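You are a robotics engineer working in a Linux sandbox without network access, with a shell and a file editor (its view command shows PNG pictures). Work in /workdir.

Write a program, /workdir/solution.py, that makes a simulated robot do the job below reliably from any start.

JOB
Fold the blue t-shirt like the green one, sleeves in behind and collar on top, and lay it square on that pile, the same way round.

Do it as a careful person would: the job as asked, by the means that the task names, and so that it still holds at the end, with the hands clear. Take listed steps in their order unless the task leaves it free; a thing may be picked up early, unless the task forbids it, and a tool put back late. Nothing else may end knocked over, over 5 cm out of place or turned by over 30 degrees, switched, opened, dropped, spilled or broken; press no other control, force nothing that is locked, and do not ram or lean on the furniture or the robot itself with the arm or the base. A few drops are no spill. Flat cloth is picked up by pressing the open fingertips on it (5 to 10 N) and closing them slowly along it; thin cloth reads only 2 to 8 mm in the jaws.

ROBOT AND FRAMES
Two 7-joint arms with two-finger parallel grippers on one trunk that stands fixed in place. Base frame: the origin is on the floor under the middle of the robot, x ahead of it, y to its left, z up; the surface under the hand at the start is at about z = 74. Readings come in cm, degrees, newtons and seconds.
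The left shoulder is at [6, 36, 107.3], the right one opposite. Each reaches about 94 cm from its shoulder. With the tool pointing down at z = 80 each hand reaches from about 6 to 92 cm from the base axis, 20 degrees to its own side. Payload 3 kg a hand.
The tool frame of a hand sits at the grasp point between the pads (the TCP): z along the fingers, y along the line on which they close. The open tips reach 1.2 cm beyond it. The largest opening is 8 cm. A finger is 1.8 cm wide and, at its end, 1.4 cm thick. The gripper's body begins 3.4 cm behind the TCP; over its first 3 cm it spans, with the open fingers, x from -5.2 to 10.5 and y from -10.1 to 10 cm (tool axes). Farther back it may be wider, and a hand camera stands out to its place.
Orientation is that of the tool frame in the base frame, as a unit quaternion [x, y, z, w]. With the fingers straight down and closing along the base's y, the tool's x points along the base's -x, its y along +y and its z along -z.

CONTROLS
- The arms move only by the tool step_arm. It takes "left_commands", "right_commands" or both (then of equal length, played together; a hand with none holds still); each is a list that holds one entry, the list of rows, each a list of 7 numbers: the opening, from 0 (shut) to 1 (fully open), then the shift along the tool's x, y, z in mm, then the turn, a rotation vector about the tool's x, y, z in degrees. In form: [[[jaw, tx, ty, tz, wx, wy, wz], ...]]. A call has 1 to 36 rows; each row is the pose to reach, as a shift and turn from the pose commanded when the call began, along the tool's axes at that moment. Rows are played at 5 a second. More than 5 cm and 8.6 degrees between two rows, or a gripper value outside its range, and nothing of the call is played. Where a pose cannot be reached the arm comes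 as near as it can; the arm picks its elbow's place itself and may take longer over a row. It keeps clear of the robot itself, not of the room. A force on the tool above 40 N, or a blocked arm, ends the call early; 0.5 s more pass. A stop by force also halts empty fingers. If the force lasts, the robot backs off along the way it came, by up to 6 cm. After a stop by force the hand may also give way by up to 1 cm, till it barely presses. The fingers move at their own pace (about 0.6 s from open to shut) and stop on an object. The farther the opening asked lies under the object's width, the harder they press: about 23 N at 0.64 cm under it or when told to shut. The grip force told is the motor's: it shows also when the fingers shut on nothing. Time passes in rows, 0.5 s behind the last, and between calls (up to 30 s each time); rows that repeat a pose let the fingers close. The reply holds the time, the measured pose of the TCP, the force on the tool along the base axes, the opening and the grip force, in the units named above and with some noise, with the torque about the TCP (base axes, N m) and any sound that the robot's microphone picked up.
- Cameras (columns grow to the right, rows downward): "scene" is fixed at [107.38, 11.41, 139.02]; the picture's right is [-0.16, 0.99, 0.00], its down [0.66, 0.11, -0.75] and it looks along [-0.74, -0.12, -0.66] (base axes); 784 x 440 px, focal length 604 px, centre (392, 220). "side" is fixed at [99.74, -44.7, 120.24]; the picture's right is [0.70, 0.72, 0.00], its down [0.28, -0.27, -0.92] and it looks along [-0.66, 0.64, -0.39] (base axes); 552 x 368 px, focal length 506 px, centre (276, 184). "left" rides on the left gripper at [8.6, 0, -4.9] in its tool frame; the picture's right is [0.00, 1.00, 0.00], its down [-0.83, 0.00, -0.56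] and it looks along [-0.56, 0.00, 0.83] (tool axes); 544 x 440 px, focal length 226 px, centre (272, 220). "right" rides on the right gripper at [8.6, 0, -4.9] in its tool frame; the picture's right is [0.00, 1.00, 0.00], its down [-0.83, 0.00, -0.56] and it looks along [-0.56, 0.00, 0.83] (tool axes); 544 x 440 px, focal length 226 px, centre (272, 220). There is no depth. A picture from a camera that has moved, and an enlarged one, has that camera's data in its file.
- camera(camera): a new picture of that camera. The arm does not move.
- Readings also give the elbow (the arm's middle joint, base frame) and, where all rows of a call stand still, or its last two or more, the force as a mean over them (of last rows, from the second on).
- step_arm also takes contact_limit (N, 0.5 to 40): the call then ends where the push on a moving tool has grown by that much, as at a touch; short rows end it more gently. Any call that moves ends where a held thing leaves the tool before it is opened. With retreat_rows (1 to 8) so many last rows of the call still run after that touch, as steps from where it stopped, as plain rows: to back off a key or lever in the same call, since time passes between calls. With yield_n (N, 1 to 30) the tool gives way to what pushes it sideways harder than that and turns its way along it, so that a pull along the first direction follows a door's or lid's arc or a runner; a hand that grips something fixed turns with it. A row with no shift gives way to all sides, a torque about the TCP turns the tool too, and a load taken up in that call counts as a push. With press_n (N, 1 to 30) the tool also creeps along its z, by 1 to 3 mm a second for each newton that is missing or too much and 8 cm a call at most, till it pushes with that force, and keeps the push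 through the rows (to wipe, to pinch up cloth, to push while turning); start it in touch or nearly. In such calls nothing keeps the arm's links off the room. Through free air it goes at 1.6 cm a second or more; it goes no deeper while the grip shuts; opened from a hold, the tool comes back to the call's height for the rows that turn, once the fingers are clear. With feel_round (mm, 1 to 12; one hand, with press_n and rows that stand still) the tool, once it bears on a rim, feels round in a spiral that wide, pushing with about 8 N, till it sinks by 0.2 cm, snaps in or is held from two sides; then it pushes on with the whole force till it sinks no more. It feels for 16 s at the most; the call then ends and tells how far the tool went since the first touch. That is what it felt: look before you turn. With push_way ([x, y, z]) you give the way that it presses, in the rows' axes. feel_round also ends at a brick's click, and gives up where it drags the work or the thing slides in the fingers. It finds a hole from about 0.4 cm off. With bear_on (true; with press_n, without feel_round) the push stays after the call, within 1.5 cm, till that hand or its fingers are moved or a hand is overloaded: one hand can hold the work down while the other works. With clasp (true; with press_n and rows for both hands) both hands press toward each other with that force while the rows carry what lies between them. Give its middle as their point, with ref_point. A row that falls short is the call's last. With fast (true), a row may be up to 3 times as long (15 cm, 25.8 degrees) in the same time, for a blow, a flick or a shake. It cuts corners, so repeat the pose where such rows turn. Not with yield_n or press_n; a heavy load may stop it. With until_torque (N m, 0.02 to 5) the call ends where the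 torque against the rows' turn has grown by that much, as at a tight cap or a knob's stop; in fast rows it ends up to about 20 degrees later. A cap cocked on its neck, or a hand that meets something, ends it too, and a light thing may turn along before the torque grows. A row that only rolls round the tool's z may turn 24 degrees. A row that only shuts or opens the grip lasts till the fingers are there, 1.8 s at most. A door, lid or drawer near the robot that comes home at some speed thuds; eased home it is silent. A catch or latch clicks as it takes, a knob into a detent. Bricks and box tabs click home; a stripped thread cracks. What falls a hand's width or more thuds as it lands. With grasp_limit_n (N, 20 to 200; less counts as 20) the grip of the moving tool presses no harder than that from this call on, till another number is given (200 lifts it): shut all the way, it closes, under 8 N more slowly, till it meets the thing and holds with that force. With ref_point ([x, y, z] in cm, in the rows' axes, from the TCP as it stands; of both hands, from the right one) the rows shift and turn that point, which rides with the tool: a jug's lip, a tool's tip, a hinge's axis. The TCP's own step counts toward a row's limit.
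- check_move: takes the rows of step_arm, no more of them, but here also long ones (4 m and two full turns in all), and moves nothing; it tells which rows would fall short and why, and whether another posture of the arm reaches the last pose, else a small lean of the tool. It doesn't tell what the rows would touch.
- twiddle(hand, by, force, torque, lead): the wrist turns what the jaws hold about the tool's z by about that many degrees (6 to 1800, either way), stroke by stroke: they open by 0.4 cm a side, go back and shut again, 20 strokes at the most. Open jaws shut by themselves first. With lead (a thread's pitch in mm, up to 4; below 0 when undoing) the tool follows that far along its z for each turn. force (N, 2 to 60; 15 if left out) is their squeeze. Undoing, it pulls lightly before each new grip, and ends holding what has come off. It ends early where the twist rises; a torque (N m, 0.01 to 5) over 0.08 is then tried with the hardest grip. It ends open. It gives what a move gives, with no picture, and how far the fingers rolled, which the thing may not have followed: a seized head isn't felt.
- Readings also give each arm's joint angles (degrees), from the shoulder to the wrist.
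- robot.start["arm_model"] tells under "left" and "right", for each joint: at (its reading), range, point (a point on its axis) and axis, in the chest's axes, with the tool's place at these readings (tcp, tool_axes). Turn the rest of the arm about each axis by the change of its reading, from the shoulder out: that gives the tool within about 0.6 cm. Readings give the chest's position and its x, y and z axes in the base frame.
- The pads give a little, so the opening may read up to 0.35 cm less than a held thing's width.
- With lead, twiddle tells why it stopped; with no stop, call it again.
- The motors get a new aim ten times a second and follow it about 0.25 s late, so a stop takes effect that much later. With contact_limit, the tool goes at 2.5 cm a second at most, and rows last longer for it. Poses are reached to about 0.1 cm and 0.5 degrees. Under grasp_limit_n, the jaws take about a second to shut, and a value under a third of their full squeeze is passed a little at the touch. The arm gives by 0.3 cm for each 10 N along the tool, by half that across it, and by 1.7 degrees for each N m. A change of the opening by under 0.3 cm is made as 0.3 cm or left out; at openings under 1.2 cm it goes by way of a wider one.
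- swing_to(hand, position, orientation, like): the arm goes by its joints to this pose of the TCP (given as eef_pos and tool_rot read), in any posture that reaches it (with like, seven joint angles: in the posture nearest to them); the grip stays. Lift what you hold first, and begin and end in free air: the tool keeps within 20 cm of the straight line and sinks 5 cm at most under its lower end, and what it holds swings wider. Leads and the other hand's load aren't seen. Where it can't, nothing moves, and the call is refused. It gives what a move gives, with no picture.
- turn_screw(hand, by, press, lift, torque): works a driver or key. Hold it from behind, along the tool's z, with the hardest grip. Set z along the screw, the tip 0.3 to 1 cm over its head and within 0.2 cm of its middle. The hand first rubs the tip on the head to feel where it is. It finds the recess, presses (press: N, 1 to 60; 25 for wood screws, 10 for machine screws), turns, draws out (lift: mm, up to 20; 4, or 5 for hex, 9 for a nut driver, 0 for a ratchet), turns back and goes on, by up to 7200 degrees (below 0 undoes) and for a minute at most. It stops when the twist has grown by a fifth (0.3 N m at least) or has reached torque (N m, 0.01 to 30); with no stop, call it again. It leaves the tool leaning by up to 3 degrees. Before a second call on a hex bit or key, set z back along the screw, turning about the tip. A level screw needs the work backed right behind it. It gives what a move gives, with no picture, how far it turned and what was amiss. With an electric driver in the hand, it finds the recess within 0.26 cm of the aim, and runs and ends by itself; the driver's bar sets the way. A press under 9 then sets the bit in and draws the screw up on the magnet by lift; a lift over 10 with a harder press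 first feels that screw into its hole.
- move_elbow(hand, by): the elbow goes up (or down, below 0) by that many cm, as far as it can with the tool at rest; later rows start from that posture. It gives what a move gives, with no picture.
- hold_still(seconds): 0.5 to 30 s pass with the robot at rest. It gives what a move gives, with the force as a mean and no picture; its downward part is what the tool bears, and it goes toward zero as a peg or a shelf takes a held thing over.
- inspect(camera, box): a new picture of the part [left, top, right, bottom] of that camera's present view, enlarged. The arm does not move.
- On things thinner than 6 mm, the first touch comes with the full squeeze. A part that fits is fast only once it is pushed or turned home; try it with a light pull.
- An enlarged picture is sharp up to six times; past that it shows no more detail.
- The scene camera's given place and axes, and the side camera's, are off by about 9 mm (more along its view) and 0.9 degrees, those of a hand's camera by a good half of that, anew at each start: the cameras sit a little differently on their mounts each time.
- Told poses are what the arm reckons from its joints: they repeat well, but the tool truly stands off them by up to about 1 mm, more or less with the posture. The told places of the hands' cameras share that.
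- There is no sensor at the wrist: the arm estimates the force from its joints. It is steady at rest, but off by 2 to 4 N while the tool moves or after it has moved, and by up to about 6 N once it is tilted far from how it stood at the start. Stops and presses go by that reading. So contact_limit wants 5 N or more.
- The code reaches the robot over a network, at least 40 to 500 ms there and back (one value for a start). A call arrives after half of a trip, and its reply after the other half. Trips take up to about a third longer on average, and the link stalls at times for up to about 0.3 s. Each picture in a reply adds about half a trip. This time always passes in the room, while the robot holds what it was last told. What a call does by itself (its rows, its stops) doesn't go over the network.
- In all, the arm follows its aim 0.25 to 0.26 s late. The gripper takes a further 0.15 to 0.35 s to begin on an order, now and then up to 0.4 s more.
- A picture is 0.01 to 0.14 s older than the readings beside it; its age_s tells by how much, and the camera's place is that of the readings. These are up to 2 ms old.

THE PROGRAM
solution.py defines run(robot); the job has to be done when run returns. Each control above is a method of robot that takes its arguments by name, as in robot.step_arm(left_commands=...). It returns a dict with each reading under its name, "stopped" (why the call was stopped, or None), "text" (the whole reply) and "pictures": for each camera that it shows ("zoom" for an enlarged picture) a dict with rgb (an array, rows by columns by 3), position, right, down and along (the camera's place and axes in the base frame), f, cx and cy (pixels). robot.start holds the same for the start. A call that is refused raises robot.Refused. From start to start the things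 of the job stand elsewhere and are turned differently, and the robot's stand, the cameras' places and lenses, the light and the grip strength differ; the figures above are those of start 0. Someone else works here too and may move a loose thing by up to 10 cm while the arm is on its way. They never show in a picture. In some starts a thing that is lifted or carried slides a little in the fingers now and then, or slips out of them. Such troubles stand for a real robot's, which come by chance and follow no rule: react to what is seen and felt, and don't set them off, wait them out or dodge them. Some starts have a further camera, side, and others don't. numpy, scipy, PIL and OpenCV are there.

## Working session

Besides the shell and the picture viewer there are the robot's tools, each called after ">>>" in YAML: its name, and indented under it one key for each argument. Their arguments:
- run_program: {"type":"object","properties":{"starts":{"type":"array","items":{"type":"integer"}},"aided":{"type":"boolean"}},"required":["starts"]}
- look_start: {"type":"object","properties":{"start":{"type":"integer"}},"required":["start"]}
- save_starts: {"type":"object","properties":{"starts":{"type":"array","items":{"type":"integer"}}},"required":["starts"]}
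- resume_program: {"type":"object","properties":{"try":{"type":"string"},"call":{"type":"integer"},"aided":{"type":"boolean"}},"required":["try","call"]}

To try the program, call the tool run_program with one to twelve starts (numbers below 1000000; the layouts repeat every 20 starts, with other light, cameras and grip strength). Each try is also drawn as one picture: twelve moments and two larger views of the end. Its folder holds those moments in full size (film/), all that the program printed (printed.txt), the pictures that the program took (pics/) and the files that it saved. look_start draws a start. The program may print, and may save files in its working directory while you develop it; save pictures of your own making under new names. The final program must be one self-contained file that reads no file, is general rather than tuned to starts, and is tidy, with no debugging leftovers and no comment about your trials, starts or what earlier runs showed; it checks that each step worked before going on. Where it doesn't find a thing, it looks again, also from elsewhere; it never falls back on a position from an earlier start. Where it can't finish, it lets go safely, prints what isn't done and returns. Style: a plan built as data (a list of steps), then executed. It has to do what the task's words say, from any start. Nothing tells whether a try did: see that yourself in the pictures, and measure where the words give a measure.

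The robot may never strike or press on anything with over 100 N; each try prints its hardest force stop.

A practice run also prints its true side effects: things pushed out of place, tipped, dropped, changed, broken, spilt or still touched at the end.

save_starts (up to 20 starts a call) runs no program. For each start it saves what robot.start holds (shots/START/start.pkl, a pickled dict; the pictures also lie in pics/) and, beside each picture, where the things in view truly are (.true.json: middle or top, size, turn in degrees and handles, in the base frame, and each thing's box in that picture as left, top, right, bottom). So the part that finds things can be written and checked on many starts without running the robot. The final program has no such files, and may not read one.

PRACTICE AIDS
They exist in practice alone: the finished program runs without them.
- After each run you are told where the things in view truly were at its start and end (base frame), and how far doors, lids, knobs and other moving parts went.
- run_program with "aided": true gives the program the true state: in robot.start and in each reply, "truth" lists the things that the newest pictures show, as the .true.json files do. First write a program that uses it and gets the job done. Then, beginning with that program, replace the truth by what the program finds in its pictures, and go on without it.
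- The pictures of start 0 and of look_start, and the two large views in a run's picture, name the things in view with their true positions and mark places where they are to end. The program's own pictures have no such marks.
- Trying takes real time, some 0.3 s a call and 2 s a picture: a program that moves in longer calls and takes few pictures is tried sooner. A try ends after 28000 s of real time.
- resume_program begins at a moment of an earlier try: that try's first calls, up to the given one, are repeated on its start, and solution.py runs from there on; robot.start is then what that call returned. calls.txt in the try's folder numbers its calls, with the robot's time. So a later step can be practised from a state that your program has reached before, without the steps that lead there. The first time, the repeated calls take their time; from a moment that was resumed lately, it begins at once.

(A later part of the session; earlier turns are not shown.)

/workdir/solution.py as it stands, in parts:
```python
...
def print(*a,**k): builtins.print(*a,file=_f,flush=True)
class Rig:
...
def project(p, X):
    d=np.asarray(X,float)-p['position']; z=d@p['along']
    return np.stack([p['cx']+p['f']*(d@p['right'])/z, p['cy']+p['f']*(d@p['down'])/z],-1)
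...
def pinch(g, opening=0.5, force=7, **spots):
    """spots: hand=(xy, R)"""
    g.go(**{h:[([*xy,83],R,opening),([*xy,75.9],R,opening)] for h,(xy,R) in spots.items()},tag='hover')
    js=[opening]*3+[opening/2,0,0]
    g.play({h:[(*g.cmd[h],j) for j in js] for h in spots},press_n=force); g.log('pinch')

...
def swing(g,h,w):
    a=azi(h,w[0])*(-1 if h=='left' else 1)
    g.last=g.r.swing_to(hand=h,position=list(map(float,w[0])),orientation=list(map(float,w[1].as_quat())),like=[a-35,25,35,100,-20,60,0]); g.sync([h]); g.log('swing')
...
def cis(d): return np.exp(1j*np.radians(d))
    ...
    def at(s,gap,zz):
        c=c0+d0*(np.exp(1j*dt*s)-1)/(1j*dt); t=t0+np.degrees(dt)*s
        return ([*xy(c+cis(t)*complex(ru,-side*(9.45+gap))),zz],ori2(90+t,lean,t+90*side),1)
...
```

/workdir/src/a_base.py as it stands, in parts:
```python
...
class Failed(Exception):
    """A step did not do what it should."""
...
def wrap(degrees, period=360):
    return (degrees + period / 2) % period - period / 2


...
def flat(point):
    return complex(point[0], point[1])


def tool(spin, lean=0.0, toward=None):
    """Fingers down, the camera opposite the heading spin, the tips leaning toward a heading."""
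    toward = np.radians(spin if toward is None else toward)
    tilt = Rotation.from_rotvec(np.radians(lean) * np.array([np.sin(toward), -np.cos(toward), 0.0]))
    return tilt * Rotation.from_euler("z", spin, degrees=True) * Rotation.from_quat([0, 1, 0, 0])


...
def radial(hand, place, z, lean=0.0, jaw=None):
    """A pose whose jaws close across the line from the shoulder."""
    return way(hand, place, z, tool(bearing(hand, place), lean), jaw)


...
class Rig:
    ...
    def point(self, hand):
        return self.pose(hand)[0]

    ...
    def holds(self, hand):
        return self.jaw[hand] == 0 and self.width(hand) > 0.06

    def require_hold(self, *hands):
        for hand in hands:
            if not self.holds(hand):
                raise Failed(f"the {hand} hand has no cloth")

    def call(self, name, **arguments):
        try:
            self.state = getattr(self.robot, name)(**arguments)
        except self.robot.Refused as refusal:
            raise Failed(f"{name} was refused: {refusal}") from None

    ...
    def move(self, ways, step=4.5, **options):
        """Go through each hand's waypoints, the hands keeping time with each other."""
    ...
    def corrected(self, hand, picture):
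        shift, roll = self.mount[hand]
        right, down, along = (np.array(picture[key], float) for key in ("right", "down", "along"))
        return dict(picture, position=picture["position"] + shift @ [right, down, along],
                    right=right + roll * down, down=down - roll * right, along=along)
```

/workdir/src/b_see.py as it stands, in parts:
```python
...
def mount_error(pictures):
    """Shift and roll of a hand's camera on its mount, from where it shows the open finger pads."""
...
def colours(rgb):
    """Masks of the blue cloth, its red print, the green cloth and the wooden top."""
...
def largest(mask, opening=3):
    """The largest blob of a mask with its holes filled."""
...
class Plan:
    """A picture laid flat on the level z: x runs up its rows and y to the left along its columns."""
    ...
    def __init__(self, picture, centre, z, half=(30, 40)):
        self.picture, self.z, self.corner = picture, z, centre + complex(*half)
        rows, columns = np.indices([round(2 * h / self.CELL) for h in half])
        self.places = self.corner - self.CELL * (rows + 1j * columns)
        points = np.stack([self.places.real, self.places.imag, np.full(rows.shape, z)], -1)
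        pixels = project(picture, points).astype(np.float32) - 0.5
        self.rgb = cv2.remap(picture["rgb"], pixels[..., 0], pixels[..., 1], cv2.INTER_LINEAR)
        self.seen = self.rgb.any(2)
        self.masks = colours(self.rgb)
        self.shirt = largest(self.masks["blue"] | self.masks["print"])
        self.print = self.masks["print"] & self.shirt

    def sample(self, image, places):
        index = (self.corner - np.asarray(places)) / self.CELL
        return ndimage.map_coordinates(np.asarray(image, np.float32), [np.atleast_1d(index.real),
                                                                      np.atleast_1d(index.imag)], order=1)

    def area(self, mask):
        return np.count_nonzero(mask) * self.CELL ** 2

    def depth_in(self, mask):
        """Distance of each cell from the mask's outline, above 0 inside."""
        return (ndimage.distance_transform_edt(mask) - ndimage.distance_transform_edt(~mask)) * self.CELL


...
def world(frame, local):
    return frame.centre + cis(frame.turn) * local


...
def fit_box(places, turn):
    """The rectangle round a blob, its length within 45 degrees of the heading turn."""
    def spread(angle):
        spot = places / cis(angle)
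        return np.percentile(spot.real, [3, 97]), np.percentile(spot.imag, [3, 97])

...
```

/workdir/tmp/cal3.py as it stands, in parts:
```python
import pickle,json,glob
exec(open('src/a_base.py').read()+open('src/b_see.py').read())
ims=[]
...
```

View /workdir/tmp/v.jpg

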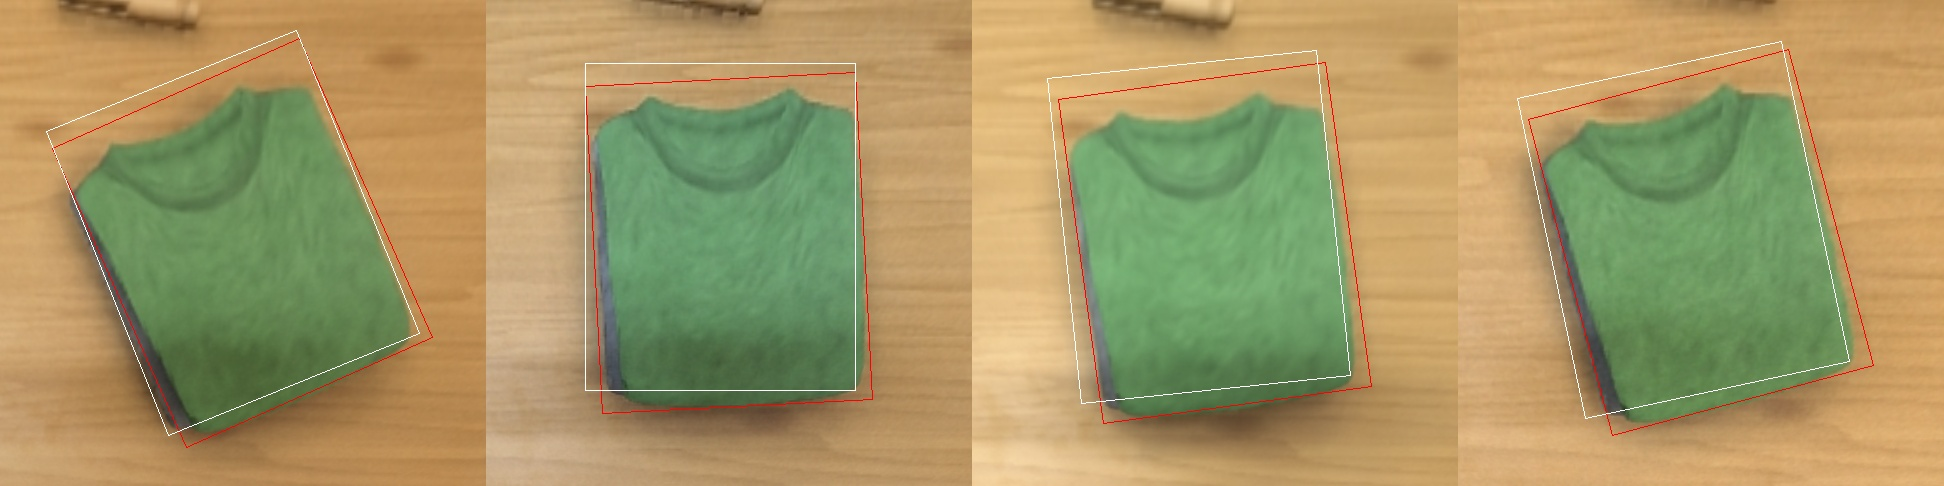

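View /workdir/tmp/w.jpg

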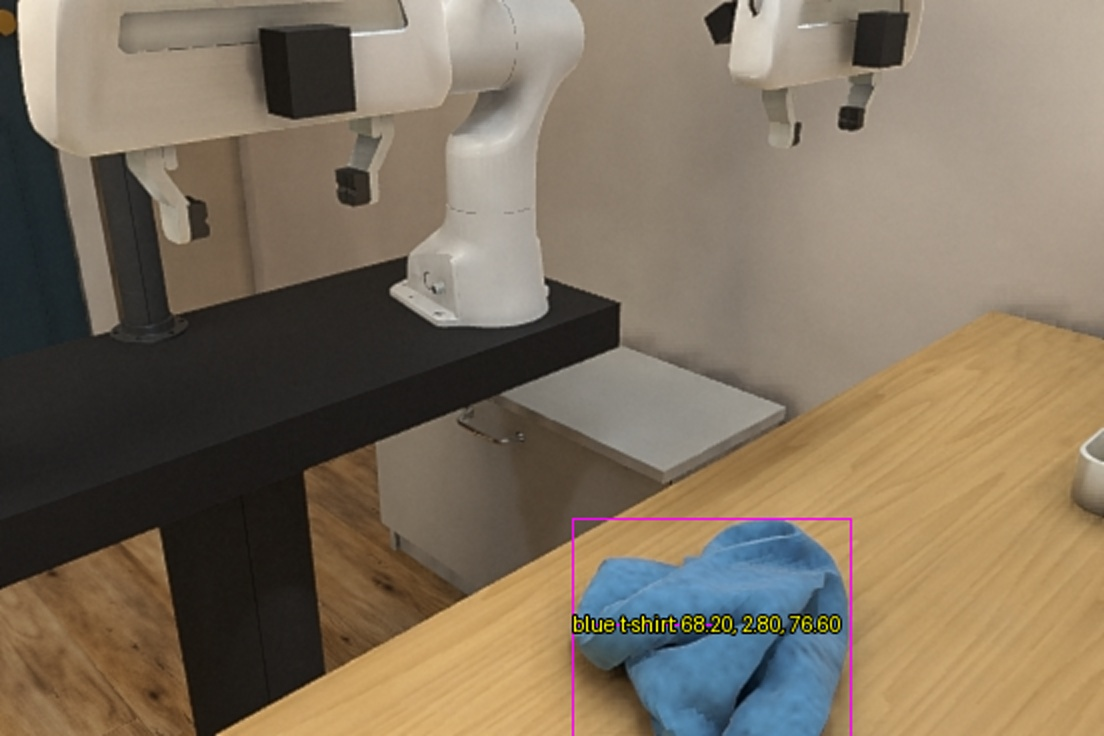

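```bash
cd /workdir; cat > src/c_find.py <<'EOF'

# ---------------------------------------------------------------- finding things

PILE = complex(22.9, 18.9)  # length and width of a folded shirt


def outline_points(frame, size, spacing=1.0):
    along, across = np.meshgrid(np.arange(-0.5, 0.501, spacing / size.real) * size.real,
                                np.arange(-0.5, 0.501, spacing / size.imag) * size.imag)
    return world(frame, (along + 1j * across).ravel())


def find_pile(plan):
    """The frame of the green shirt, its heading toward the collar."""
    green = largest(plan.masks["green"], 5)
    if not 280 < plan.area(green) < 430:
        return None
    box = fit_box(plan.places[green], 0)
    if box.width > box.length:
        box = fit_box(plan.places[green], box.frame.turn - np.copysign(90, box.frame.turn))
    if abs(box.length - 20.4) > 2 or abs(box.width - 17.2) > 1.5:
        return None
    lines = cv2.morphologyEx(cv2.GaussianBlur(plan.rgb[..., 1], (0, 0), 1.2), cv2.MORPH_BLACKHAT, np.ones((11, 11)))
    ribbing = [plan.sample(lines, outline_points(Frame(world(box.frame, end), box.frame.turn), 6 + 10j, 0.2)).mean()
               for end in (5.5, -5.5)]
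    frame = box.frame if ribbing[0] > 0.7 * ribbing[1] else Frame(box.frame.centre, wrap(box.frame.turn + 180))
    return Frame(world(frame, PILE.real / 2 - box.length / 2), frame.turn)


def find_edge(plan):
    """The x of the table's near edge, where it runs across in front of the robot."""
    bright = cv2.GaussianBlur(plan.rgb[..., 1].astype(np.float32), (0, 0), 1.5)
    valid = plan.seen[:-6] & plan.seen[6:] & ~plan.shirt[:-6] & ~plan.shirt[6:]
    drop = np.where(valid, np.log((bright[:-6] + 5) / (bright[6:] + 5)), np.nan)
    xs = plan.places[3:-3, 0].real
    rows = np.flatnonzero((xs < 65) & (valid.sum(1) > 80))
    if not len(rows):
        return None
    strength = np.nanpercentile(drop[rows], 35, axis=1)
    return xs[rows[strength.argmax()]] if strength.max() > 0.08 else None


def find_others(plan, edge):
    """Places on the table that are taken by something other than the shirts."""
    red, _, blue = np.moveaxis(cv2.GaussianBlur(plan.rgb, (0, 0), 1.5).astype(np.float32) + 4, -1, 0)
    warmth = (red - blue) / (red + blue)
    cloth = ndimage.binary_dilation(plan.masks["blue"] | plan.masks["green"] | plan.shirt, iterations=12)
    region = ndimage.binary_erosion(plan.seen, iterations=5) & ~cloth
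    region &= (plan.places.real > edge + 2) & (plan.places.real < edge + 38)
    other = region & (warmth < 0.62 * np.median(warmth[region]))
    other = cv2.morphologyEx(other.astype(np.uint8), cv2.MORPH_OPEN, np.ones((9, 9))) > 0
    return plan.places[::4, ::4][ndimage.binary_dilation(other, iterations=8)[::4, ::4]]


def lowest_tip(pictures, hook):
    """The lowest point of the cloth that hangs from hook, carved from its outlines in the pictures."""
    offsets = np.arange(-17, 17.1, 0.5)
    cells = np.stack(np.meshgrid(hook[0] + offsets, hook[1] + offsets, np.arange(TABLE + 6, hook[2] - 10, 0.5)),
                     -1).reshape(-1, 3)
    for picture in pictures:
        masks = colours(picture["rgb"])
        cloth = cv2.dilate(largest(masks["blue"] | masks["print"], 2).astype(np.uint8), np.ones((3, 3)))
        column, row = project(picture, cells).T
        cells = cells[ndimage.map_coordinates(cloth, [row - 0.5, column - 0.5], order=0) > 0]
    if len(cells) < 200:
        raise Failed("the hanging shirt is not to be seen")
    bottom = np.sort(cells[:, 2])[4]
    lowest = np.median(cells[cells[:, 2] <= bottom], 0)
    tip = cells[(cells[:, 2] < bottom + 3) & (np.linalg.norm(cells - lowest, axis=1) < 5)]
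    return at(flat(tip.mean(0)), bottom)

EOF
cat > src/d_unfold.py <<'EOF'

# ---------------------------------------------------------------- the job

class Job:
    """What is known about the table, and the robot that works at it."""

    def __init__(self, robot):
        self.rig = Rig(robot)
        self.edge = None  # x of the table's near edge
        self.pile = None  # where the pile is
        self.home = None  # where it belongs
        self.others = np.zeros(0, complex)
        self.holder = None  # the hand from which the shirt hangs

    @property
    def middle(self):
        """The y of the free stretch of table on which the shirt is spread."""
        low = outline_points(self.pile, PILE).imag.max() + 27.5
        beside = self.others.imag[self.others.imag > low - 15]
        high = beside.min() - 27.5 if len(beside) else low + 100
        return np.clip(0, low, high) if low < high else (low + high) / 2

    def rest(self, hand):
        self.rig.swing(hand, radial(hand, complex(44, SIDE[hand] * 42), 106))

    def look(self, place, z=TABLE + 0.3, half=(22, 32), hand="right", height=38):
        """A plan of the table round a place, seen from above."""
        if hand == "right" and self.rig.point("left")[1] < place.imag + 25:
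            self.rest("left")
        self.rig.swing(hand, way(hand, place - 9, TABLE + height, tool(0, -10), 1.0))
        corners = [at(place + complex(a * half[0], b * half[1]), z) for a in (-1, 1) for b in (-1, 1)]
        return Plan(self.rig.picture(hand, corners), place, z, half)

    def locate_pile(self, near):
        for shift in (0, -12j, 12j):
            wide = self.look(near + shift, PILE_TOP - 0.2, (24, 26))
            pile = find_pile(wide)
            if pile is not None:
                self.pile = pile
                return pile
        raise Failed("the green shirt is not to be seen")

    def is_clear(self, point, rot):
        """Whether a hand in this pose keeps off the pile and the other things."""
        grid = [(x, y, -3.4) for x in (-4, 0, 4) for y in np.arange(-10, 11, 2.5)]
        grid += [(x, y, -3.4) for x in (7, 10.5) for y in (-2, 2)] + [(0, y, 1.2) for y in (-3.5, 0, 3.5)]
        body = point + rot.apply(grid)
        for places, top in ((outline_points(self.pile, PILE), PILE_TOP + 0.3), (self.others, TABLE + 5.6)):
            low = body[body[:, 2] < top]
            if len(places) and len(low) and abs((low[:, 0] + 1j * low[:, 1])[:, None] - places).min() < 1.3:
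                return False
        return body[:, 2].min() > TABLE - 0.5


def survey(job):
    """Set the cameras right and find the table's edge, the pile and whatever else stands there."""
    rig, plans = job.rig, {}
    for hand in HANDS:
        views = [rig.robot.start["pictures"][hand]]
        for place in (complex(57, SIDE[hand] * 24), complex(62, SIDE[hand] * 34)):
            rig.swing(hand, way(hand, place, TABLE + 40, tool(0, -10), 1.0))
            views.append(rig.robot.camera(camera=hand)["pictures"][hand])
            error = mount_error(views)
            if error is not None:
                rig.mount[hand] = error
                break
        plans[hand] = Plan(rig.corrected(hand, views[-1]), complex(68, SIDE[hand] * 22), TABLE, (28, 42))
    job.edge = find_edge(plans["right"]) or find_edge(plans["left"])
    if job.edge is None:
        raise Failed("no table edge runs across in front of the robot")
    job.others = find_others(plans["left"], job.edge)
    job.pile = find_pile(Plan(plans["right"].picture, 68 - 25j, PILE_TOP - 0.2, (28, 42)))
    if job.pile is None:
        job.locate_pile(68 - 35j)


def find_shirt(job):
    for y in (job.middle, job.middle - 20, job.middle + 15):
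        plan = job.look(complex(job.edge + 17, y), half=(24, 40))
        if plan.area(plan.shirt) > 100:
            return plan
    raise Failed("the blue shirt is not to be seen")


def hook(job, hand, z):
    return Way(at(complex(job.edge + 15, job.middle / 2 + SIDE[hand] * 7), z), tool(-30 * SIDE[hand], 75))


def pick_up(job):
    """Pinch the shirt anywhere and let it hang."""
    rig, plan = job.rig, find_shirt(job)
    depth = plan.depth_in(plan.shirt & (plan.places.real > job.edge + 1))
    places = plan.places[depth > 0.6 * depth.max()]
    places = places[np.argsort(-plan.sample(depth, places))][::7]
    for place in places:
        hand = "left" if place.imag > 0 else "right"
        pose = radial(hand, place, TABLE + TOUCH)
        if job.is_clear(pose.point, pose.rot):
            break
    job.rest(OTHER[hand])
    rig.swing(hand, radial(hand, place, TABLE + 22))
    rig.pinch({hand: (place, pose.rot)}, opening=0.6, hover=1.2)
    rig.move({hand: [radial(hand, place, TABLE + 15)]})
    rig.require_hold(hand)
    rig.move({hand: [radial(hand, place, TABLE + 40, 30), hook(job, hand, 136)]})
    rig.require_hold(hand)
    job.holder = hand


def take_lowest(job):
    """Take the lowest tip of the hanging shirt with the free hand."""
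    rig, holder = job.rig, job.holder
    hand = OTHER[holder]
    top = rig.point(holder)

    def facing(target, turn, distance, lean):
        rot = tool(-SIDE[hand] * turn, lean)
        return Way(target - distance * at(cis(-SIDE[hand] * turn), 0), rot, 1.0)

    for attempt in range(3):
        rig.require_hold(holder)
        axis = at(flat(top), 102)
        if attempt == 0:
            rig.swing(hand, facing(axis, 90, 25, 70))
        else:
            rig.move({hand: [facing(axis, 90, 25, 70)]})
        rig.call("hold_still", seconds=1.5)
        views = [rig.picture(hand)]
        rig.move({hand: [facing(axis, 45, 23, 70)]})
        views.append(rig.picture(hand))
        tip = lowest_tip(views, top)
        if tip[2] < TABLE + 15:
            rise = TABLE + 15 - tip[2]
            rig.move({holder: [Way(top + rise * UP)]})
            top = top + rise * UP
            continue
        turn = 65 + 15 * (attempt % 2)
        rig.move({hand: [facing(tip + 2 * UP, turn, 16, 88)]})
        views.append(rig.picture(hand))
        tip = lowest_tip(views, top)
        target = tip + (2.0 + attempt) * UP
        rig.move({hand: [facing(target, turn, 9, 88), facing(target, turn, -0.8, 88)]}, step=3)
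        rig.move({hand: [Way(jaw=0.0)]})
        if rig.holds(hand):
            return
        rig.move({hand: [Way(jaw=1.0), facing(target, turn, 16, 88)]})
    raise Failed("the lowest tip of the shirt was missed")


def level_hands(job, span, z, x):
    """Bring the hands, one of which holds the shirt above the other, side by side."""
    rig, holder = job.rig, job.holder
    length = np.linalg.norm(rig.point("left") - rig.point("right"))
    centre = (rig.point("left") + rig.point("right")) / 2
    ways = {}
    for hand in HANDS:
        side, above = SIDE[hand], 1 if hand == holder else -1
        ways[hand] = [Way(centre + 0.3 * length * np.array([-0.2, side, above]), tool(-55 * side, 65)),
                      Way(at(complex(x, job.middle + side * span / 2), z), tool(-50 * side, 50))]
    rig.move(ways)
    rig.require_hold(*HANDS)


def hang_by_corner(job):
    """Change over to the lowest tip, which is a corner or a cuff."""
    rig, old = job.rig, job.holder
    new = OTHER[old]
    take_lowest(job)
    level_hands(job, 22, 128, job.edge + 13)
    rig.move({old: [Way(jaw=1.0), Way(rig.point(old) + [-8, SIDE[old] * 18, 0])]})
    rig.move({new: [hook(job, new, 146)]})
    rig.require_hold(new)
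    job.holder = new


def drag_onto_table(job, span, depth):
    """Lower the stretched shirt in front of the table and draw it up over the edge."""
    rig = job.rig
    line = {hand: 1j * (job.middle + SIDE[hand] * span / 2) for hand in HANDS}
    rig.move({hand: [radial(hand, line[hand] + job.edge - 5, 112, 25)] for hand in HANDS})
    rig.require_hold(*HANDS)
    rig.move({hand: [radial(hand, line[hand] + job.edge - 7, 83, 10),
                     radial(hand, line[hand] + job.edge + depth, 81, 10)] for hand in HANDS})
    rig.require_hold(*HANDS)
    job.dropped = {hand: flat(rig.point(hand)) for hand in HANDS}
    rig.move({hand: [Way(jaw=0.8), radial(hand, job.dropped[hand], 95, 10)] for hand in HANDS})


def lay_by_diagonal(job):
    """Take the opposite tip too and lay the shirt out between the two."""
    take_lowest(job)
    span = np.linalg.norm(job.rig.point("left") - job.rig.point("right"))
    level_hands(job, span - 2, 118, job.edge + 4)
    drag_onto_table(job, span, 30)

EOF
cat > dev/hook.py <<'EOF'

# ---- development hooks
import builtins, pickle, time, traceback, sys
_f=open('log.txt','w'); _t0=time.time(); _n=[0]; _calls=[0]
def log(*a): builtins.print(f'[{time.time()-_t0:5.0f}]',*a,file=_f,flush=True)
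np.set_printoptions(precision=1,suppress=True)
def _who():
    f=sys._getframe(2); names=[]
    while f is not None and len(names)<3:
        n=f.f_code.co_name
        if n not in ('play','move','call','_call','_picture','_tip','picture','<lambda>'): names.append(n)
        f=f.f_back
    return '<'.join(names)
_ocall=Rig.call
def _call(self,name,**a):
    try: _ocall(self,name,**a)
    except Failed as e: log('REFUSED',_who(),e); raise
    L=self.state
    log(f"{L['clock']:.0f}s",name[:5],_who(),*[f"{h[0]}:{np.round(L[h+'_eef_pos'],1).tolist()}F{np.round(L[h+'_force']).astype(int).tolist()}w{L[h+'_gripper_width']:.2f}q{np.round(L[h+'_joint angles']).astype(int).tolist()}".replace(' ','') for h in HANDS if h+'_commands' in a or a.get('hand')==h], L['stopped'] or '', *[l[:160] for l in L['text'].split('\n') if ':' not in l[:45] and 'joints allow' not in l])
Rig.call=_call
_ocorr=Rig.corrected
def _picture(self,hand,picture):
    p=_ocorr(self,hand,picture); _n[0]+=1; name=f'p{_n[0]:03d}'
    pickle.dump(p,open(name+'.pkl','wb')); log('PIC',name,_who())
    return p
Rig.corrected=_picture
_oplan=Plan.__init__
def _plan(self,*a,**k):
    _oplan(self,*a,**k); cv2.imwrite(f'plan{_n[0]:03d}.png',self.rgb[:,:,::-1]); log('PLAN',_n[0],a[1:],k)
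Plan.__init__=_plan
_otip=lowest_tip
def lowest_tip(p,h):
    t=_otip(p,h); log('TIP',t,'hook',h); return t
def shot(job,cam,name):
    try: r=job.rig.robot.camera(camera=cam)
    except Exception: return
    cv2.imwrite(name+'.png',r['pictures'][cam]['rgb'][:,:,::-1])
    for t in r.get('truth') or []:
        log('TRUTH',name,t['name'],t['centre'],t.get('yaw'),t.get('own_corners'),t.get('neck'),t.get('lies_open'))
EOF
cat > dev/r1.py <<'EOF'
def run(robot):
    job=Job(robot)
    try:
        survey(job); log('SURVEY',job.edge,job.pile,job.middle,len(job.others),job.rig.mount)
        pick_up(job); hang_by_corner(job); lay_by_diagonal(job)
        log('DROPPED',job.dropped)
        plan=job.look(complex(job.edge+15,job.middle),half=(24,36)); cv2.imwrite('diag.png',plan.rgb[:,:,::-1]); shot(job,'right','diag_r')
    except Exception: log(traceback.format_exc())
EOF
cat src/[a-d]_*.py dev/hook.py dev/r1.py > solution.py
cat > tmp/t1.py <<'EOF'
import pickle,json,glob
exec(''.join(open(f).read() for f in sorted(glob.glob('src/[a-d]_*.py'))))
ims=[]
for s in range(20):
    st=pickle.load(open(f'shots/{s}/start.pkl','rb'))
    class R: start=st
    j=Job(R); g=j.rig
    for h in HANDS: g.mount[h]=mount_error([st['pictures'][h]]) or g.mount[h]
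    P={h:Plan(g.corrected(h,st['pictures'][h]),complex(68,SIDE[h]*22),TABLE,(28,42)) for h in HANDS}
    e=[find_edge(P[h]) for h in HANDS]; j.edge=e[1] or e[0] or 51
    j.others=find_others(P['left'],j.edge); j.pile=find_pile(Plan(P['right'].picture,68-25j,78,(28,42)))
    print(s,e,j.pile, j.pile and j.middle, len(j.others) and (j.others.real.min(),j.others.imag.min()))
    im=P['left'].rgb[:,:,::-1].copy()
    for q in (P['left'].corner-j.others)/Plan.CELL: cv2.circle(im,(int(q.imag),int(q.real)),1,(0,0,255))
    ims.append(im)
cv2.imwrite('tmp/v.jpg',np.vstack([np.hstack(ims[i:i+5]) for i in range(0,20,5)]))
EOF
python3 tmp/t1.py
```

```text
0 [np.float64(43.0), np.float64(41.4)] Frame(centre=np.complex128(67.64747401863842-36.848958655009795j), turn=np.float64(-7.0)) 0.5327149235124438 (np.float64(42.4), np.float64(44.0))
1 [np.float64(50.0), np.float64(49.8)] Frame(centre=np.complex128(69.90021803792176-34.944455665175774j), turn=np.float64(23.0)) 4.548074237404428 (np.float64(76.8), np.float64(38.4))
2 [np.float64(45.4), np.float64(49.0)] Frame(centre=np.complex128(69.89712522070735-35.03956043513169j), turn=np.float64(2.0)) -7.463289586953522 (np.float64(57.599999999999994), np.float64(11.199999999999996))
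3 [np.float64(55.8), np.float64(56.0)] Frame(centre=np.complex128(73.03693721206128-36.11470453898364j), turn=np.float64(7.0)) 1.157286630473969 (np.float64(82.4), np.float64(28.799999999999997))
4 [np.float64(50.8), np.float64(50.8)] Frame(centre=np.complex128(68.87401175130582-30.08982166385749j), turn=np.float64(-11.5)) -12.914351295136246 (np.float64(76.0), np.float64(-10.400000000000006))
5 [np.float64(51.199999999999996), np.float64(50.4)] Frame(centre=np.complex128(65.8436170212766-16.800000000000004j), turn=np.float64(0.0)) 17.874999999999996 (np.float64(78.4), np.float64(44.0))
6 [np.float64(42.199999999999996), np.float64(41.4)] Frame(centre=np.complex128(70.03182626273112-34.16504540674579j), turn=np.float64(4.5)) 2.6863412566012173 (np.float64(42.4), np.float64(52.0))
7 [np.float64(50.8), np.float64(47.8)] Frame(centre=np.complex128(69.53303080482853-35.93234641687222j), turn=np.float64(7.5)) 1.4215584757954005 (np.float64(77.6), np.float64(33.599999999999994))
8 [np.float64(43.4), np.float64(51.0)] Frame(centre=np.complex128(70.56749161565541-30.791945282938368j), turn=np.float64(-10.5)) 4.250740471809264 (np.float64(77.6), np.float64(28.799999999999997))
9 [np.float64(47.599999999999994), np.float64(51.0)] Frame(centre=np.complex128(68.30808440728838-48.14280377924128j), turn=np.float64(-16.0)) -3.5 (np.float64(76.8), np.float64(24.0))
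10 [np.float64(56.0), np.float64(55.8)] Frame(centre=np.complex128(73.29805994288557-30.7721649372316j), turn=np.float64(4.0)) 5.992938490490417 (np.float64(82.4), np.float64(34.4))
11 [np.float64(48.599999999999994), None] None None (np.float64(49.599999999999994), np.float64(10.399999999999999))
12 [np.float64(50.599999999999994), np.float64(50.599999999999994)] Frame(centre=np.complex128(68.3186203519537-34.821065422053266j), turn=np.float64(-23.5)) -16.007262473433197 (np.float64(77.6), np.float64(-10.400000000000006))
13 [np.float64(50.8), np.float64(51.0)] Frame(centre=np.complex128(69.96179000382894-36.08567162784047j), turn=np.float64(-11.5)) -19.11227627712774 (np.float64(76.8), np.float64(-12.800000000000011))
14 [np.float64(43.4), np.float64(51.0)] Frame(centre=np.complex128(70.6631069326517-34.69880938258237j), turn=np.float64(-2.5)) 1.5712474486378056 (np.float64(76.8), np.float64(28.799999999999997))
15 [np.float64(56.0), np.float64(55.8)] Frame(centre=np.complex128(72.25-33.900000000000006j), turn=np.float64(0.0)) -12.275000000000006 (np.float64(83.2), np.float64(0.7999999999999972))
16 [np.float64(50.599999999999994), np.float64(50.8)] Frame(centre=np.complex128(69.80010486211816-43.2791925367029j), turn=np.float64(9.5)) -6.952599200864714 (np.float64(77.6), np.float64(19.199999999999996))
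17 [np.float64(51.0), np.float64(50.0)] Frame(centre=np.complex128(65.85553037430833-22.477068280136418j), turn=np.float64(-2.5)) -1.5178820001392195 (np.float64(78.4), np.float64(10.399999999999999))
18 [np.float64(51.0), np.float64(49.0)] Frame(centre=np.complex128(68.94853076772526-35.915251910655485j), turn=np.float64(14.0)) 1.866526273790388 (np.float64(77.6), np.float64(28.799999999999997))
19 [np.float64(43.4), np.float64(43.599999999999994)] Frame(centre=np.complex128(69.36733616784791-44.64741746411029j), turn=np.float64(18.5)) 0.0 (np.float64(78.4), np.float64(31.199999999999996))
```

View /workdir/tmp/v.jpg

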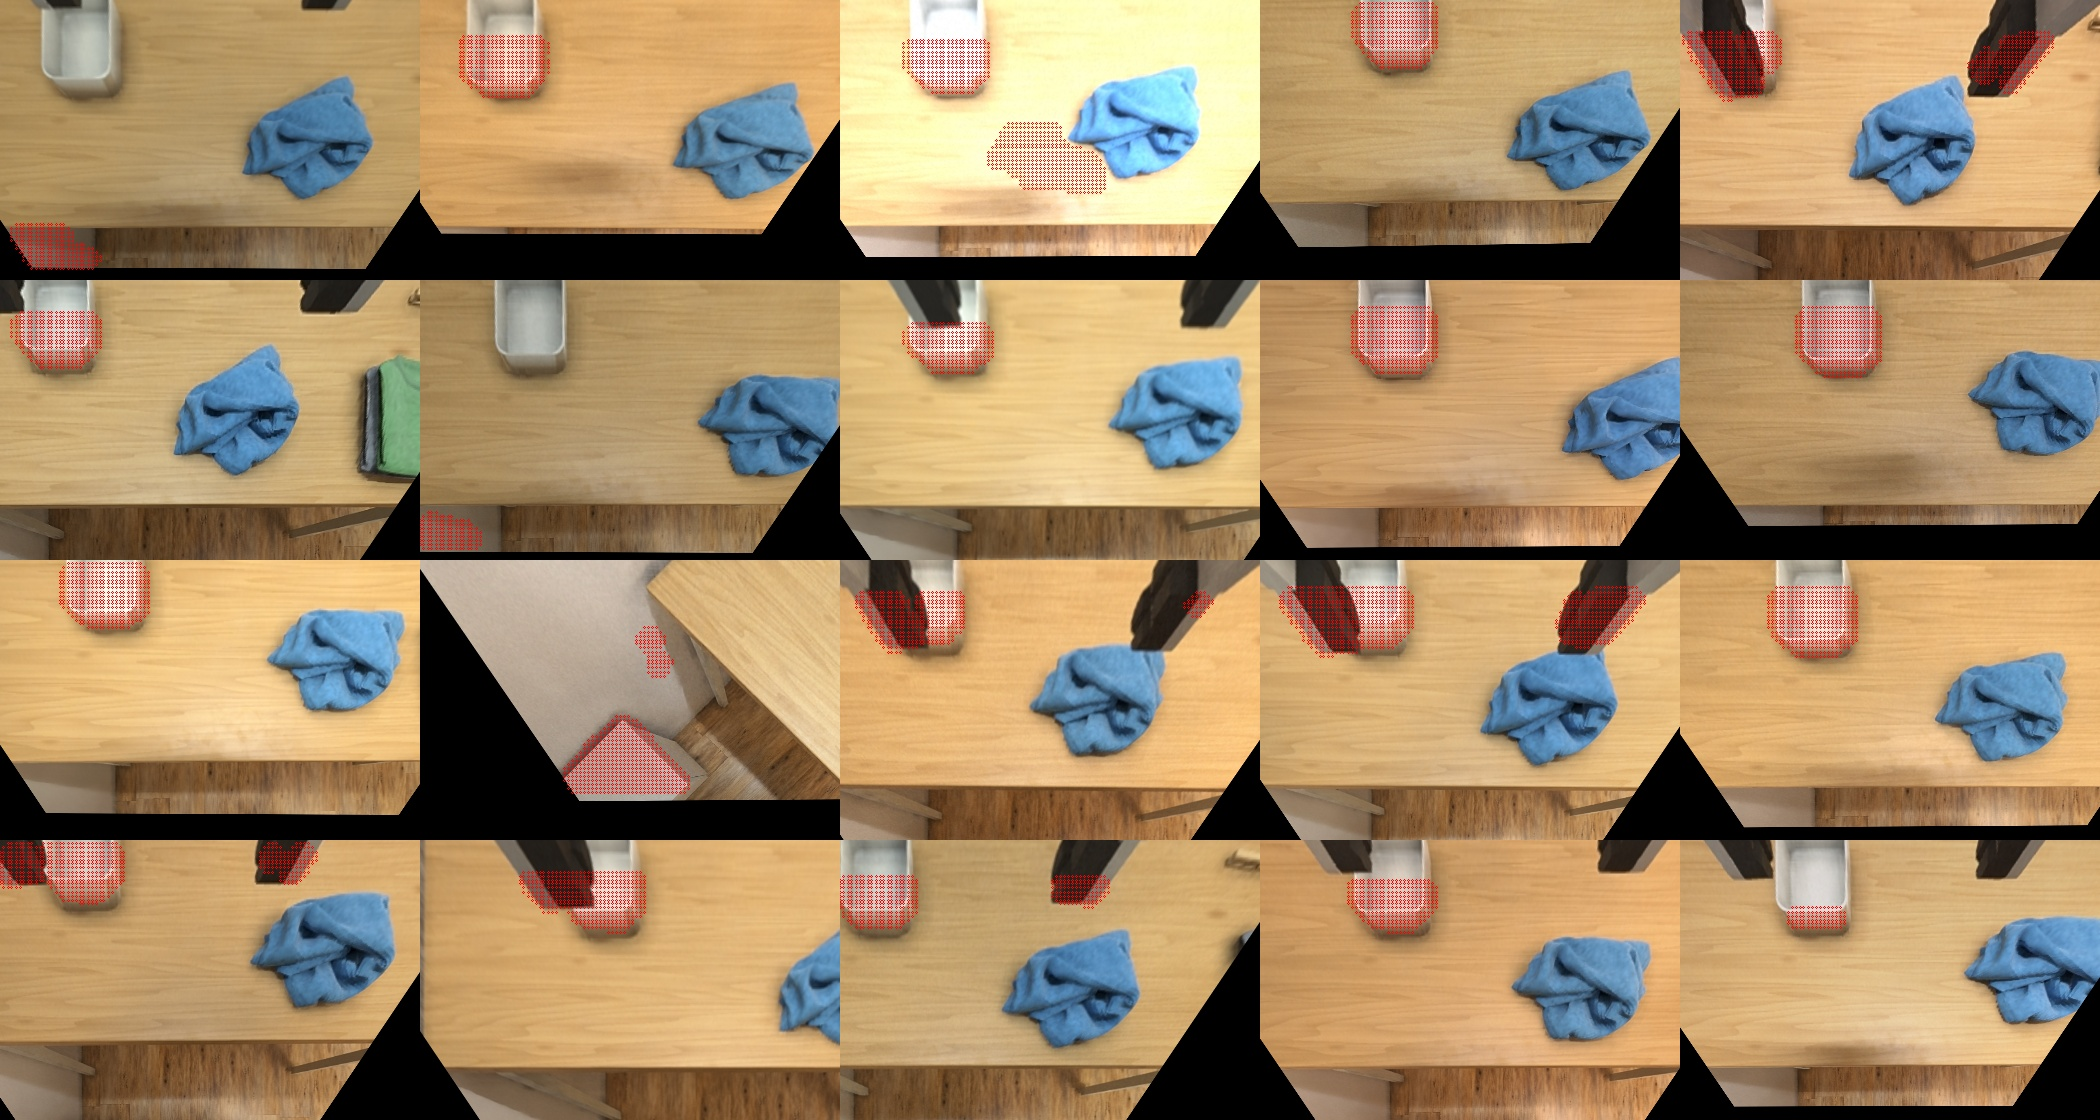

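```bash
cd /workdir; python3 - <<'EOF'
s=open('src/b_see.py').read()
s=s.replace("""        self.seen = self.rgb.any(2)
""","""        across, down = np.moveaxis((pixels - [picture["cx"], picture["cy"]]) / picture["f"], -1, 0)
        fingers = (down > 0.21) & (abs(across) > 0.28)
        self.seen = ndimage.binary_erosion(self.rgb.any(2) & ~fingers, iterations=6, border_value=1)
""")
open('src/b_see.py','w').write(s)
s=open('src/c_find.py').read()
s=s.replace("""    region = ndimage.binary_erosion(plan.seen, iterations=5) & ~cloth
    region &= (plan.places.real > edge + 2) & (plan.places.real < edge + 38)
    other = region & (warmth < 0.62 * np.median(warmth[region]))
    other = cv2.morphologyEx(other.astype(np.uint8), cv2.MORPH_OPEN, np.ones((9, 9))) > 0
""","""    region = plan.seen & ~cloth & (plan.places.real > edge + 2)
    warmth /= np.median(warmth[region])
    labels, count = ndimage.label(ndimage.binary_opening(region & (warmth < 0.62), np.ones((7, 7))))
    contrast = cv2.morphologyEx(warmth, cv2.MORPH_GRADIENT, np.ones((7, 7)))
    other = np.zeros_like(region)
    for blob in (labels == index + 1 for index in range(count)):
        rim = ndimage.binary_dilation(blob) & ~blob & region
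        if rim.any() and np.median(contrast[rim]) > 0.2:  # a glare has no sharp outline
            other |= blob
""").replace("drop[rows], 35,","drop[rows], 40,").replace("strength.max() > 0.08","strength.max() > 0.04")
s=s.replace("""    bright = cv2.GaussianBlur(plan.rgb[..., 1].astype(np.float32), (0, 0), 1.5)
""","""    bright = cv2.GaussianBlur(plan.rgb[..., 1].astype(np.float32), (0, 0), 6, sigmaY=0.8)
""").replace("[:-6]","[:-4]").replace("[6:]","[4:]").replace("[3:-3, 0]","[2:-2, 0]")
open('src/c_find.py','w').write(s)
EOF
python3 tmp/t1.py | sed 's/np.float64//g; s/np.complex128//g; s/\(\.[0-9]\)[0-9]*/\1/g'; cat src/[a-d]_*.py dev/hook.py dev/r1.py > solution.py
```

```text
0 [(50.8), (51.1)] Frame(centre=(67.6-36.8j), turn=(-7.0)) 0.5 ((76.8), (39.2))
1 [(51.0), (50.8)] Frame(centre=(69.9-34.9j), turn=(23.0)) 4.5 ((76.8), (38.4))
2 [(51.1), (51.0)] Frame(centre=(69.8-35.0j), turn=(2.0)) -7.4 ((57.5), (11.1))
3 [(55.8), (56.0)] Frame(centre=(73.0-36.1j), turn=(7.0)) 1.1 ((82.4), (28.7))
4 [(50.8), (51.0)] Frame(centre=(68.8-30.0j), turn=(-11.5)) 8.0 0
5 [(51.1), (50.4)] Frame(centre=(65.8-16.8j), turn=(0.0)) 17.8 ((78.4), (44.0))
6 [(51.1), (51.1)] Frame(centre=(70.0-34.1j), turn=(4.5)) 2.6 ((77.6), (33.5))
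7 [(50.8), (50.8)] Frame(centre=(69.5-35.9j), turn=(7.5)) 1.4 0
8 [(50.8), (50.8)] Frame(centre=(70.5-30.7j), turn=(-10.5)) 4.2 ((77.6), (28.7))
9 [(51.1), (51.0)] Frame(centre=(68.3-48.1j), turn=(-16.0)) -3.5 ((76.8), (24.0))
10 [(55.8), (55.8)] Frame(centre=(73.2-30.7j), turn=(4.0)) 5.9 ((82.4), (34.4))
11 [None, None] None None 0
12 [(50.5), (50.5)] Frame(centre=(68.3-34.8j), turn=(-23.5)) 5.0 ((81.6), (38.4))
13 [(50.8), (51.0)] Frame(centre=(69.9-36.0j), turn=(-11.5)) 2.0 ((80.0), (33.5))
14 [(50.8), (51.0)] Frame(centre=(70.6-34.6j), turn=(-2.5)) 1.5 ((76.8), (28.7))
15 [(56.1), (55.8)] Frame(centre=(72.2-33.9j), turn=(0.0)) 2.1 ((84.8), (39.2))
16 [(50.5), (50.8)] Frame(centre=(69.8-43.2j), turn=(9.5)) -6.9 ((83.2), (19.1))
17 [(51.0), (51.0)] Frame(centre=(65.8-22.4j), turn=(-2.5)) 14.0 ((78.4), (48.0))
18 [(50.8), (51.0)] Frame(centre=(68.9-35.9j), turn=(14.0)) 1.8 ((77.6), (28.7))
19 [(51.0), (51.1)] Frame(centre=(69.3-44.6j), turn=(18.5)) 0.0 ((78.4), (28.7))
```

```bash
cd /workdir; python3 - <<'EOF'
s=open('src/c_find.py').read()
s=s.replace("""        if rim.any() and np.median(contrast[rim]) > 0.2:  # a glare has no sharp outline
""","""        glare = not rim.any() or np.median(contrast[rim]) < 0.2 or np.percentile(red[blob], 3) > 250
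        if not glare:
""")
open('src/c_find.py','w').write(s)
EOF
python3 tmp/t1.py | sed 's/np.float64//g; s/np.complex128//g; s/\(\.[0-9]\)[0-9]*/\1/g' | head -4; cat src/[a-d]_*.py dev/hook.py dev/r1.py > solution.py
```

```text
0 [(50.8), (51.1)] Frame(centre=(67.6-36.8j), turn=(-7.0)) 0.5 ((76.8), (39.2))
1 [(51.0), (50.8)] Frame(centre=(69.9-34.9j), turn=(23.0)) 4.5 ((76.8), (38.4))
2 [(51.1), (51.0)] Frame(centre=(69.8-35.0j), turn=(2.0)) 1.3 ((77.6), (34.4))
3 [(55.8), (56.0)] Frame(centre=(73.0-36.1j), turn=(7.0)) 1.1 ((82.4), (28.7))
```

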